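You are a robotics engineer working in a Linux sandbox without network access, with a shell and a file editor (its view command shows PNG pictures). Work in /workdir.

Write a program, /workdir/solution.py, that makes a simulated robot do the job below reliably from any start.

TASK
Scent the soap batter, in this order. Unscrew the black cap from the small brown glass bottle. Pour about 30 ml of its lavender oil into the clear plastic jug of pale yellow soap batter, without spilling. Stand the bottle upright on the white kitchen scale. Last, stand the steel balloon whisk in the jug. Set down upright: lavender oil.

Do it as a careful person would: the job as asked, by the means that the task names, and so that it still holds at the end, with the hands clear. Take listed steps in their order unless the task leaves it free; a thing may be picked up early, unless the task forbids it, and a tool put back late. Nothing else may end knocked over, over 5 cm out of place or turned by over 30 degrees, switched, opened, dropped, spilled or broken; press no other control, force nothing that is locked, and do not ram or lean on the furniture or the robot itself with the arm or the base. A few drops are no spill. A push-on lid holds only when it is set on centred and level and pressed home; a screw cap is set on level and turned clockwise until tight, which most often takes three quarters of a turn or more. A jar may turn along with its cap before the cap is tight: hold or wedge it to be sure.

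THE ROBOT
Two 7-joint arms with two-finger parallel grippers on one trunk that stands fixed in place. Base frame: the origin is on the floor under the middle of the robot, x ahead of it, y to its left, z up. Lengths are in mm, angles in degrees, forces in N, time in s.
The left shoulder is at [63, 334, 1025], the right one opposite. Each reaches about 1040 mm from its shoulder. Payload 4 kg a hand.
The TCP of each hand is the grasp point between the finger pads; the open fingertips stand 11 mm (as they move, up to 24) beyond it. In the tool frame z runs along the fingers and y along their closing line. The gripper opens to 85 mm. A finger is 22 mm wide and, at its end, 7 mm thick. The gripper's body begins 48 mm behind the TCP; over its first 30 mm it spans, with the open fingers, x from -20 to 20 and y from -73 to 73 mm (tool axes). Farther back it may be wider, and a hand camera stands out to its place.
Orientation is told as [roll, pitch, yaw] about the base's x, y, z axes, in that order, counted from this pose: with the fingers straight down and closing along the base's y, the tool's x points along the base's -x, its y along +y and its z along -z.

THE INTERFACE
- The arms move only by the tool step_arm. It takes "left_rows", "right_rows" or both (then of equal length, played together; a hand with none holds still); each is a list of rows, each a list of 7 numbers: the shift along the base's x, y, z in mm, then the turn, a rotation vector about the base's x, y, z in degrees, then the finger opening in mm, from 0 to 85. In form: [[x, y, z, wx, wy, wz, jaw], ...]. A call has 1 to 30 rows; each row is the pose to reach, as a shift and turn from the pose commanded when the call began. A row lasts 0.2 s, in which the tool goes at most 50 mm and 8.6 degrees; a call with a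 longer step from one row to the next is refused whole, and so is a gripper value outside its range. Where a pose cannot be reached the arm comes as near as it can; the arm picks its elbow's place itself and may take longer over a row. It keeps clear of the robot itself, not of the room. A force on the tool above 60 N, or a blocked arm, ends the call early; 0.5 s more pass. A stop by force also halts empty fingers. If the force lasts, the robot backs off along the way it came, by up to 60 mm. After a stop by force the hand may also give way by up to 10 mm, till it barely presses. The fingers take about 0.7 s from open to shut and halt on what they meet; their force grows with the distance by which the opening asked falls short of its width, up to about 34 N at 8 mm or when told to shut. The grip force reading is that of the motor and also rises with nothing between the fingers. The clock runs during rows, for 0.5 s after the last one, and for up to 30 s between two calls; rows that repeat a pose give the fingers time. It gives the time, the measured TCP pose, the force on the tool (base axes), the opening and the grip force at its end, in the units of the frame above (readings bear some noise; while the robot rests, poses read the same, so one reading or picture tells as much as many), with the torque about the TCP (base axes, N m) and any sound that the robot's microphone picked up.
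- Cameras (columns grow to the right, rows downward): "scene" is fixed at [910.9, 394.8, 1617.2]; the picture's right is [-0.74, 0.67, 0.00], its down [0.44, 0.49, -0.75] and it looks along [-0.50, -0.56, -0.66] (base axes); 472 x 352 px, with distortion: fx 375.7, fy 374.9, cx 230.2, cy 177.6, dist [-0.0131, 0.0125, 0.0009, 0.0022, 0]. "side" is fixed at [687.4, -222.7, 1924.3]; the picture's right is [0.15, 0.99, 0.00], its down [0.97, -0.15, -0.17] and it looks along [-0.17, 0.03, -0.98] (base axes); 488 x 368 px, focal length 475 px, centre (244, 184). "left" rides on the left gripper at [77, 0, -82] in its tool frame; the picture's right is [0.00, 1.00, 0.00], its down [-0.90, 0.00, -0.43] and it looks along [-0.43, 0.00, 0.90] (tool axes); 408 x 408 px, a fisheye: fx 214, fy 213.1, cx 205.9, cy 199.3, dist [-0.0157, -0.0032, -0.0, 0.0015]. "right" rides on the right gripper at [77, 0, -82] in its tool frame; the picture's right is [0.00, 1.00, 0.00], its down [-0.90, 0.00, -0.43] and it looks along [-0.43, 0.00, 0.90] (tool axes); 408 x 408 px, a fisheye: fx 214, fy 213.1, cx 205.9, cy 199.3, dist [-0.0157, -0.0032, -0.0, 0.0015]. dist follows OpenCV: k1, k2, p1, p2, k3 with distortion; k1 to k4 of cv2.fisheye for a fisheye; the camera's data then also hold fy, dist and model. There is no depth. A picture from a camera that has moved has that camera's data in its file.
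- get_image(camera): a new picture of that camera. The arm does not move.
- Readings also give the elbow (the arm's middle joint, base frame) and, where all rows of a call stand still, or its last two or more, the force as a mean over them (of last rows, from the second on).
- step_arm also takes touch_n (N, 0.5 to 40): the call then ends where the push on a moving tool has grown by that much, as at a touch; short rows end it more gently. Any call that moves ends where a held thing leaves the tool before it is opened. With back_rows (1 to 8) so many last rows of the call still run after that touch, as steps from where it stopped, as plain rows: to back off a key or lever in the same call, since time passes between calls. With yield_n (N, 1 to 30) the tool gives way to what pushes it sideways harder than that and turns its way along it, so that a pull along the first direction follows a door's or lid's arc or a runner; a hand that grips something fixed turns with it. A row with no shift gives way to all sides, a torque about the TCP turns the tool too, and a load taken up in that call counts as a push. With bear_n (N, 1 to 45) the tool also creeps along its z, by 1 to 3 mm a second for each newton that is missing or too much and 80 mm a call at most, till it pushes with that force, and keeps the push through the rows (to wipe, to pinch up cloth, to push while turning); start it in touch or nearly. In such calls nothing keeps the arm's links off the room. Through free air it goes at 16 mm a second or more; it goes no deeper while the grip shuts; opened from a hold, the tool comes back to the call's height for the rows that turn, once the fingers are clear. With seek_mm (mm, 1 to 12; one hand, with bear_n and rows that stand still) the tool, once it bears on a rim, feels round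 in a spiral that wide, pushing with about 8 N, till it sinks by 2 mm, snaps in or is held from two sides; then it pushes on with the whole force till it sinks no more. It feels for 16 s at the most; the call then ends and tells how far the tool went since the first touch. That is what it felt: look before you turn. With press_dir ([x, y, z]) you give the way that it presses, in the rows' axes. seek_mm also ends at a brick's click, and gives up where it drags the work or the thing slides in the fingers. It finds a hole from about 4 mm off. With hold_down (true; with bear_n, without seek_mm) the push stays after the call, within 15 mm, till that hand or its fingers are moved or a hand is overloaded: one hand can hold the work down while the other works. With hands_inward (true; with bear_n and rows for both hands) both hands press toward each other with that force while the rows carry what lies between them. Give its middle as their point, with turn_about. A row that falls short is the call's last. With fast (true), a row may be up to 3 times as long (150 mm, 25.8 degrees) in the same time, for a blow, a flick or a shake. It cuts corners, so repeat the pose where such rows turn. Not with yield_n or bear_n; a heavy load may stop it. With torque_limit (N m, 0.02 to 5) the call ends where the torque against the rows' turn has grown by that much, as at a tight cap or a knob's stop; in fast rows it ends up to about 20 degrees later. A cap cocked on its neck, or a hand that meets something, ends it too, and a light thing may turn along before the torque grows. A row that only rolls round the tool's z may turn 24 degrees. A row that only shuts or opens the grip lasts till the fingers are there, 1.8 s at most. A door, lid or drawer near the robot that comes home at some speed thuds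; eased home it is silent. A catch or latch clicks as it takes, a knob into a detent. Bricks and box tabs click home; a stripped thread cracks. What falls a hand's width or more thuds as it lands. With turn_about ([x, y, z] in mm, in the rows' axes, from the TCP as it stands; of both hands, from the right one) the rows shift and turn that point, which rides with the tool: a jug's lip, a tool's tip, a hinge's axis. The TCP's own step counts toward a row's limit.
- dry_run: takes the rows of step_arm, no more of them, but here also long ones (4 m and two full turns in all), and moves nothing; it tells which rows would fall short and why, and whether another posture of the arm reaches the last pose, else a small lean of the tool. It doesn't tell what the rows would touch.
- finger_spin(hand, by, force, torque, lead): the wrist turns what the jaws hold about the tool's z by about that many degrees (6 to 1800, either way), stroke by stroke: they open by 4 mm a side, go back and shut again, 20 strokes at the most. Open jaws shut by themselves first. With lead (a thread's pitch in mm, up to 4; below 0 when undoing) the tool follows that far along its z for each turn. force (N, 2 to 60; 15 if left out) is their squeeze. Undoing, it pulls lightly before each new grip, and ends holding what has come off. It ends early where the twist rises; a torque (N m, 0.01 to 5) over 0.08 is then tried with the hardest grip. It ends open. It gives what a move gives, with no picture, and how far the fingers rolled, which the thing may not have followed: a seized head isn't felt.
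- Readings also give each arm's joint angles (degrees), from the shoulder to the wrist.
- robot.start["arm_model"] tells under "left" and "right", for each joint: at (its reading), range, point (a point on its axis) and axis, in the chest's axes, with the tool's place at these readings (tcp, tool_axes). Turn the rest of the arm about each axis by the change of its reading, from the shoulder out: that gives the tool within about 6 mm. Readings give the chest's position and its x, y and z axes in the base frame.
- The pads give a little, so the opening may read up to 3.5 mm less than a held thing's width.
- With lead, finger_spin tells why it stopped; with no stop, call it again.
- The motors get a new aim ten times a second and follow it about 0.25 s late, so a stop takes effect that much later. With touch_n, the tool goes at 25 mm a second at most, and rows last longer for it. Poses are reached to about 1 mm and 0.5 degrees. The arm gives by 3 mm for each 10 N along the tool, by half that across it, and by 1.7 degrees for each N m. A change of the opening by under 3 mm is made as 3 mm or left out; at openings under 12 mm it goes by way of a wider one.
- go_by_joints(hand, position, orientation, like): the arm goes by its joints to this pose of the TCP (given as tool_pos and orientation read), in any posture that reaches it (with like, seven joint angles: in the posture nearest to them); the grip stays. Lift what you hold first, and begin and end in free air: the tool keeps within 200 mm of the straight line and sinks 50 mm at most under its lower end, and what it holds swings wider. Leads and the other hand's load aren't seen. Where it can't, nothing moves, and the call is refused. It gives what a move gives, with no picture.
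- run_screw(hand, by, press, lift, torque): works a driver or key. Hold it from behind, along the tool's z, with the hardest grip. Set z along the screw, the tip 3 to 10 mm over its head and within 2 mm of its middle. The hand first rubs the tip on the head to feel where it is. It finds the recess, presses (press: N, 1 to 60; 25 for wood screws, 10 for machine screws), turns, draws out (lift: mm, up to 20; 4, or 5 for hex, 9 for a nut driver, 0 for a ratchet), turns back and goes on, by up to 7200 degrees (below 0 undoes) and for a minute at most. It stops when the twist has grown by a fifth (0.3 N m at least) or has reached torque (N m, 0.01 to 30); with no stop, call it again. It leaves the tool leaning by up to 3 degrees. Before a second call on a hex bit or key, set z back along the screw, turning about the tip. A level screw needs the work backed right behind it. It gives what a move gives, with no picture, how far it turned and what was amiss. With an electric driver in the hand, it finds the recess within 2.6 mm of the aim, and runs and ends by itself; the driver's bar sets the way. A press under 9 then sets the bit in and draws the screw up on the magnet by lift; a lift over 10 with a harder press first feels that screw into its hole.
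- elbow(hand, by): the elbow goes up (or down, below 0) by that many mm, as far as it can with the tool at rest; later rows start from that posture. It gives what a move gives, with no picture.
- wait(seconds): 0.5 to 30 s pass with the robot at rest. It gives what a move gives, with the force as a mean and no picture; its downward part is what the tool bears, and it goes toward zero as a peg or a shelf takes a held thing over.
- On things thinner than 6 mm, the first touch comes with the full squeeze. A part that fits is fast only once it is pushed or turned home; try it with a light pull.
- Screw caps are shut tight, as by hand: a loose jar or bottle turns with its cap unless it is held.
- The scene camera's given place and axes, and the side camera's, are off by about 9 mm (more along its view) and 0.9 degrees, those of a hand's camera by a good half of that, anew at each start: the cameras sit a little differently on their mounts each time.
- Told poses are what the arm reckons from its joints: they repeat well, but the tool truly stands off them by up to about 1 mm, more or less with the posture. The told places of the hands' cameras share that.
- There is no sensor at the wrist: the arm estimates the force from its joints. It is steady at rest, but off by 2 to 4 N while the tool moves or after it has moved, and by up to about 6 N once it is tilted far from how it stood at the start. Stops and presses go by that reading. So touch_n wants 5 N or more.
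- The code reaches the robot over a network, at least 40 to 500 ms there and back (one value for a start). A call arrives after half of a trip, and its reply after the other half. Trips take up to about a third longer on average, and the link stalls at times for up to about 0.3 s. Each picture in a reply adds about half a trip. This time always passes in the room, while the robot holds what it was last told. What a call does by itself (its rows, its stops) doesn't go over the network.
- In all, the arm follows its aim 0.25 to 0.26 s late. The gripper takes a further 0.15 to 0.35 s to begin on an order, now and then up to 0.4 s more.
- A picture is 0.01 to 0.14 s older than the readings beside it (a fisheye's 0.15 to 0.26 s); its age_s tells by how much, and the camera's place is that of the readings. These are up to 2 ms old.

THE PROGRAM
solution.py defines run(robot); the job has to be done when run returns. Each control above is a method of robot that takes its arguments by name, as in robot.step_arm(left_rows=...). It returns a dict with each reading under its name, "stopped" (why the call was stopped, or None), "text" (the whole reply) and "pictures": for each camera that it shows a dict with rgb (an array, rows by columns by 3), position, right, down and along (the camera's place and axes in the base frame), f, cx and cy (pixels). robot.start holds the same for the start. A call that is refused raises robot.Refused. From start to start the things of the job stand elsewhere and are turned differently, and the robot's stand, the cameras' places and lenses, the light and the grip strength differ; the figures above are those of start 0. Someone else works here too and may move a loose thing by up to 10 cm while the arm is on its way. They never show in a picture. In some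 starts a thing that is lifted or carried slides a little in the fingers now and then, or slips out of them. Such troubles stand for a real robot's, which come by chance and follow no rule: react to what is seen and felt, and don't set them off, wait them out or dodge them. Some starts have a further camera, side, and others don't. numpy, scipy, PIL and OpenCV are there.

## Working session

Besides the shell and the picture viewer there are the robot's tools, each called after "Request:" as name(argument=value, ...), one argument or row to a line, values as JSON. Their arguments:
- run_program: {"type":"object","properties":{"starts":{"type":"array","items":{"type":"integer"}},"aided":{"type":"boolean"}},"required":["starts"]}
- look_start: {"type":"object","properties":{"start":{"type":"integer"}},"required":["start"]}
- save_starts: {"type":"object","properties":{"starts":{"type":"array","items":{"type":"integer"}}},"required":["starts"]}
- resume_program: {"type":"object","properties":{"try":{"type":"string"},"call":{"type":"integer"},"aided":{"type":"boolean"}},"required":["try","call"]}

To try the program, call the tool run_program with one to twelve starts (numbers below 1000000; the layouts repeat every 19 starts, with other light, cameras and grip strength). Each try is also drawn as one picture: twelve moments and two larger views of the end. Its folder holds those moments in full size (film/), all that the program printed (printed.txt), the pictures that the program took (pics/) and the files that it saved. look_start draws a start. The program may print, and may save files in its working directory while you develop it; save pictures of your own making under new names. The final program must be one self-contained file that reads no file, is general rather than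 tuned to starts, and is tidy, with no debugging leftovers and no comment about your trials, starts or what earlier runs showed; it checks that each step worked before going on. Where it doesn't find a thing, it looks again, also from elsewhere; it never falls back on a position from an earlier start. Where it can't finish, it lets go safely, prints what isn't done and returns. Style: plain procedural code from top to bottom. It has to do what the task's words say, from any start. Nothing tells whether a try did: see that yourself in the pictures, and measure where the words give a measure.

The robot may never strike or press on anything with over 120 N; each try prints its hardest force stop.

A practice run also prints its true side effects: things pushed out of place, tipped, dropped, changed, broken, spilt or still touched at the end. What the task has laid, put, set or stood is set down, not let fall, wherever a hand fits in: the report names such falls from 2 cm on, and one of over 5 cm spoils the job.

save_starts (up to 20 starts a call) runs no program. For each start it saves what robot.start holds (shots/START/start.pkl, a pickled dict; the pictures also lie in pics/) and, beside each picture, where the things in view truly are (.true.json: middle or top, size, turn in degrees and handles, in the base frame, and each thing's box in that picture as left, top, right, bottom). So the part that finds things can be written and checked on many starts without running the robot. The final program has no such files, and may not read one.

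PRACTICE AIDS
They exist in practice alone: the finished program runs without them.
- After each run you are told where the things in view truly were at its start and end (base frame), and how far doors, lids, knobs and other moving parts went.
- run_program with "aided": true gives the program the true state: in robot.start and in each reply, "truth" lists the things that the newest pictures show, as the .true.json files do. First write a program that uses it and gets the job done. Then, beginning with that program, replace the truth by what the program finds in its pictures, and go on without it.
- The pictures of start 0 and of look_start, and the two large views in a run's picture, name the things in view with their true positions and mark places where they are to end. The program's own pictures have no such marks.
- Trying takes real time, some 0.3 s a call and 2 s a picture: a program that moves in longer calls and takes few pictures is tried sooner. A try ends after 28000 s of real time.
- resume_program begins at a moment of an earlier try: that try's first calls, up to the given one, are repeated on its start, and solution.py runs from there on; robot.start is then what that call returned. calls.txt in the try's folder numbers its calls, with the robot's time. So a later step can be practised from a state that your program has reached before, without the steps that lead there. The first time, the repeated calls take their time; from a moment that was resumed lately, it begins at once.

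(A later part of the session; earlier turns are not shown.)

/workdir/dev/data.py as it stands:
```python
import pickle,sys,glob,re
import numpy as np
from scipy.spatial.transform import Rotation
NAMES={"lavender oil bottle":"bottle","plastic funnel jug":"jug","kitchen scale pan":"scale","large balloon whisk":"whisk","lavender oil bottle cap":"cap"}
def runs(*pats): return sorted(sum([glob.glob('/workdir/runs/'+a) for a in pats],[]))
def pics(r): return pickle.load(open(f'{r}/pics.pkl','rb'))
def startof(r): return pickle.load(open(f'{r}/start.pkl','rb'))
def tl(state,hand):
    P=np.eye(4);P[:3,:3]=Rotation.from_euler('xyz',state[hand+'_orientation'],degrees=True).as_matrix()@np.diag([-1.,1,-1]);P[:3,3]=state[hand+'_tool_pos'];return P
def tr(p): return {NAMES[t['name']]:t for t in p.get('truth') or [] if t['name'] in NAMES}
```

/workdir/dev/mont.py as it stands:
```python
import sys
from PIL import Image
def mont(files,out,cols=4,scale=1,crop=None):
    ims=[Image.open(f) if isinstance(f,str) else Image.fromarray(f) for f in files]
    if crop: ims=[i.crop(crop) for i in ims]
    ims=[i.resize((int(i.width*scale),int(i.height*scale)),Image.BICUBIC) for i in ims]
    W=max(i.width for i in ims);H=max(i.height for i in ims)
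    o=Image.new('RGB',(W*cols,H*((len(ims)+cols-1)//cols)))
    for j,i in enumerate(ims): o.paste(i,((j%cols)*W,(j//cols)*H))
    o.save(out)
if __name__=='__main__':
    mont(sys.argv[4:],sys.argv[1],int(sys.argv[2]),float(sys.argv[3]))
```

View /workdir/dev/b.png

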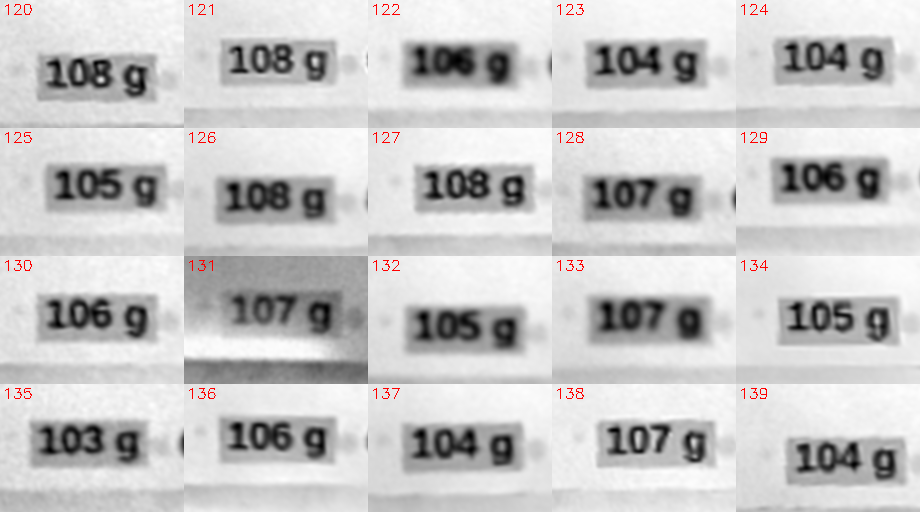

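```bash
cd /workdir && cmp solution.py dev/final_v3.py && echo same && wc -l solution.py && python -c "import ast;ast.parse(open('solution.py').read());print('ok')" && grep -n "open(\|truth\|pickle\|imwrite\|\.save" solution.py; grep -n "#" solution.py | head -60
```

```text
same
1294 solution.py
ok
19:# Sizes of the things; heights are counted from the table top.
30:# ---------------------------------------------------------------- geometry
79:# ---------------------------------------------------------------- moving
150:# ---------------------------------------------------------------- planning
152:# Balls [x, y, z, radius] in the tool frame that cover the hand behind its fingers.
264:    variety = st["random"].uniform(0.0, 6.0 * st["attempt"], len(paths))  # a step that is repeated tries other ways
365:# ---------------------------------------------------------------- pictures
367:# A finger's outline in the tool frame, as its hand's camera sees it with the jaws wide open.
435:    view["yellow"][(picture["rgb"].min(2) > 245) | (rgb.min(2) > 1.08)] = np.nan  # glare hides the tint
476:# ---------------------------------------------------------------- what the things look like
477:# Each score takes guesses [x, y, azimuth] and gives about 1 where the picture shows the thing, 0 where not.
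607:# ---------------------------------------------------------------- finding things
609:# For each thing: a quick hint, how many of its best places to try, the score, and the steps in mm and degrees.
615:LIKELY = 0.58  # the share of that score which will do where another picture bears it out
628:    if name == "whisk":  # the dark edge of another thing looks much like it
741:# ---------------------------------------------------------------- the bottle
744:# The held bottle in the left tool's frame.
834:# ---------------------------------------------------------------- the cap
844:    midway = placed(left, top * [1.0, 0.0, 1.0])  # the fingers have centred the bottle between them
885:        if holds(st, "right", 2 * NECK_RADIUS):  # the bare neck: the cap is off already
937:# ---------------------------------------------------------------- pouring
940:ML_PER_DEGREE = 1.43  # what a bottle of this size gives for each further degree once the oil runs
973:    flicker = ndimage.rank_filter((change - 0.6 * edges).max(2), -8, size=7)  # a lone glint does not count
979:    fall = fall[off_centre > BATTER_RADIUS + 11.0]  # the batter glitters by itself
1048:# ---------------------------------------------------------------- the whisk
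1242:# ---------------------------------------------------------------- the job
```

```bash
cd /workdir && cat dev/on.py; ls -d */*start131* 2>/dev/null; for d in $(ls -d */023_start131* 2>/dev/null); do cat $d/printed.txt; done; python dev/on.py '023_start131'; sed -n 937,1047p solution.py
```

```text
# the pour's picture pairs in runs of the plain program
from ev import *
import json,glob
from PIL import Image
def pairs(r):
    C=[l.split() for l in open(r+'/calls.txt') if l[0].isdigit()]
    fs=sorted(glob.glob(r+'/pics/*_left.json'),key=lambda f:int(f.split('/')[-1].split('_')[0]))
    V=[json.load(open(f)) for f in fs]; out=[]; i=0
    while i<len(fs)-1:
        if np.linalg.norm(np.subtract(V[i]['position'],V[i+1]['position']))<1.0 and abs(V[i]['right'][2])>.6:
            out.append((fs[i][:-4]+'png',fs[i+1][:-4]+'png',V[i])); i+=2
        else: i+=1
    return out
if __name__=='__main__':
    ims=[]
    for r in runs(*sys.argv[1:]):
        P=pairs(r); print(r[-12:],len(P),'last looked tilt',48+1.75*len(P))
        for k in range(len(P)-6,len(P)):
            im=np.vstack([np.array(Image.open(f).convert('RGB'))[95:215,105:305] for f in P[k][:2]])
            ims.append(cv2.putText(im.copy(),'%s %.2f'%(r[-3:],48+1.75*(k+1)),(2,12),0,.45,(255,0,0),1))
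    mont(ims,'a.png',6,1.3)
runs/023_start131
runs/026_start131
Done, with about 30 ml of oil poured.
023_start131 24 last looked tilt 90.0
# ---------------------------------------------------------------- pouring

POUR_ML = 30.0
ML_PER_DEGREE = 1.43  # what a bottle of this size gives for each further degree once the oil runs
FIRST_TILT, LAST_TILT, TILT_STEP = 48.0, 104.0, 1.75
LIP_HEIGHT = JUG_HEIGHT + 66.0
POUR_WAYS = list(itertools.product(LEFT_AZIMUTHS, (1.0, -1.0)))


def pour_pose(jug, azimuth, side, tilt):
    """The left tool's pose with the bottle tilted toward one finger and its lip over the batter.

    Tilted that way, the bottle keeps its slope even if it pivots between the pads.
    """
    way = heading(azimuth + side * 84.0)
    upright = facing(azimuth, GRIP_DIP)
    lip = BOTTLE_MOUTH + NECK_RADIUS * upright.T @ way
    height = LIP_HEIGHT + 47.0 * max(1.0 - (tilt / 64.0) ** 2, 0.0)
    return pose_at(jug - 8.0 * way - 6.0 * heading(azimuth) + height * UP,
                   turn(tilt * np.cross(UP, way)) @ upright, lip)


def tilting(jug, way, begin, end):
    return [pour_pose(jug, *way, tilt) for tilt in np.linspace(begin, end, 7)]


def pour_paths(st):
    return [tilting(st["things"]["jug"]["place"], way, 0.0, LAST_TILT) for way in POUR_WAYS]


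def oil_falls(st):
    """From -1 for no to 1 for yes: whether something flickers under the bottle's mouth between two pictures."""
    views = [look(st, "left"), look(st, "left")]
    first, second = (cv2.GaussianBlur(view["rgb"] + 10.0, (0, 0), 1.0) for view in views)
    change = np.abs(first - second * cv2.GaussianBlur(first, (0, 0), 6.0) / cv2.GaussianBlur(second, (0, 0), 6.0))
    edges = np.minimum(*[cv2.morphologyEx(rgb, cv2.MORPH_GRADIENT, np.ones((3, 3))) for rgb in (first, second)])
    flicker = ndimage.rank_filter((change - 0.6 * edges).max(2), -8, size=7)  # a lone glint does not count
    view = dict(views[0], grain=change.mean(2) + 0.2, flicker=flicker)
    eye = view["pose"][:3, 3]
    fall = grid(placed(tool(st, "left"), BOTTLE_MOUTH) - 55.0 * UP, [15.0, 15.0, 32.0], [1.5, 1.5, 1.0])
    behind = eye + (fall - eye) * (TABLE + BATTER_HEIGHT - eye[2]) / np.minimum(fall[:, 2:] - eye[2], -1.0)
    off_centre = np.linalg.norm((behind - st["things"]["jug"]["place"])[:, :2], axis=1)
    fall = fall[off_centre > BATTER_RADIUS + 11.0]  # the batter glitters by itself
    strength = np.nanmax(sample(view, "flicker", fall)) / np.nanmedian(sample(view, "grain", fall))
    return float(np.log2(np.clip(strength / 9.5, 0.5, 2.0)))


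def case_for_flow(st):
    """How much the pictures speak for the oil having run during the last 0, 1, 2 ... steps of the tilt."""
    return np.cumsum([0.0] + st["flow"][::-1])


def poured_ml(st):
    return case_for_flow(st).argmax() * TILT_STEP * ML_PER_DEGREE


def tilt_until_poured(st, jug, way):
    """Tilt the bottle on step by step, measure the oil by the tilt added since it began to run, and tilt back."""
    tilt = FIRST_TILT
    try:
        while poured_ml(st) < POUR_ML:
            tilt += TILT_STEP
            if tilt > LAST_TILT:
                raise RuntimeError("too little oil was seen to run")
            move(st, "left", [pour_pose(jug, *way, tilt)], degrees=1.0)
            check_bottle_held(st)
            if tilt > FIRST_TILT + TILT_STEP * len(st["flow"]):
                st["flow"].append(1.0 if case_for_flow(st).max() > 2.5 else oil_falls(st))
        rest(st, 6.0)
    finally:
        step(st, "left", tilting(jug, way, tilt, FIRST_TILT), degrees=4.0)


def pour_oil(st):
    grip_bottle(st)
    find(st, "right", "jug")
    for _ in range(3):
        park(st, "right")
        way = POUR_WAYS[carry_bottle(st, pour_paths(st), np.zeros(len(POUR_WAYS)), 40.0)]
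        jug = st["things"]["jug"]["place"]
        move(st, "left", tilting(jug, way, 0.0, FIRST_TILT), degrees=4.0)
        try:
            if is_in_place(st, "right", "jug"):
                return tilt_until_poured(st, jug, way)
        finally:
            step(st, "left", tilting(jug, way, FIRST_TILT, 0.0), degrees=4.0)
    raise RuntimeError("the jug does not stay in its place")


def stand_bottle_on_scale(st):
    if not holds(st, "left", 2 * BOTTLE_RADIUS):
        find(st, "left", "scale")
        grip_bottle(st)
    for _ in range(3):
        park(st, "right")
        scale = st["things"]["scale"]
        pan = scale["place"] + PAN_OFFSET * heading(scale["azimuth"]) + SCALE_HEIGHT * UP
        down = bring_bottle_over(st, [pan], [0.0])
        if is_in_place(st, "right", "scale"):
            break
    else:
        raise RuntimeError("the scale does not stay in its place")
    set_bottle_down(st, down)
    set_jaw(st, "left", 44.0)
    set_jaw(st, "left", 70.0)
    move(st, "left", approach(st["aim"]["left"])[1::-1], mm=15.0)
    find(st, "left", "bottle")
    if np.linalg.norm(st["things"]["bottle"]["place"] - pan) > 50.0:
        raise RuntimeError("the bottle does not stand on the scale")
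```

```bash
cd /workdir && ls -lt a.png dev/a.png /tmp/a.png 2>/dev/null; grep -n "def mont" -A12 dev/ev.py
```

```text
-rw-r--r-- 1 agent agent  606908 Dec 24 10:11 a.png
-rw-r--r-- 1 agent agent 2114038 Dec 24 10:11 dev/a.png
```

View /workdir/a.png

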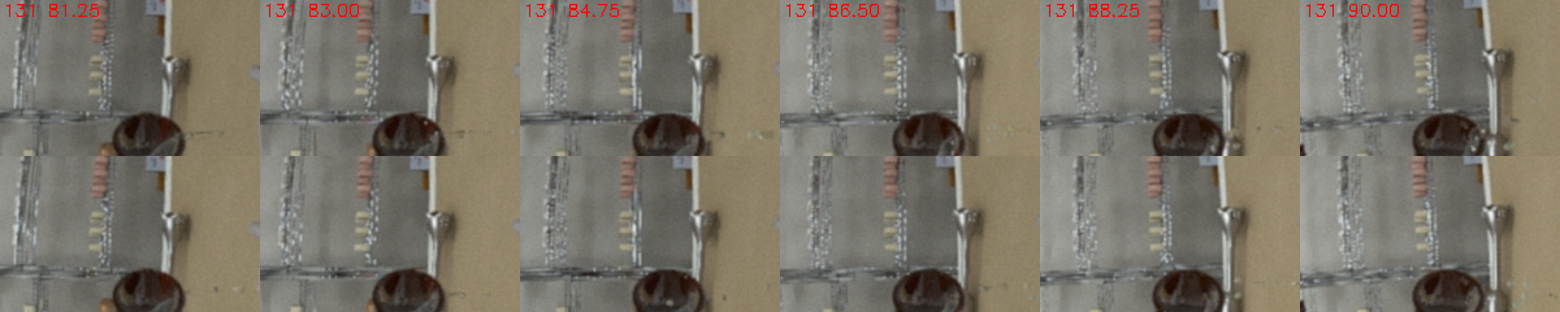

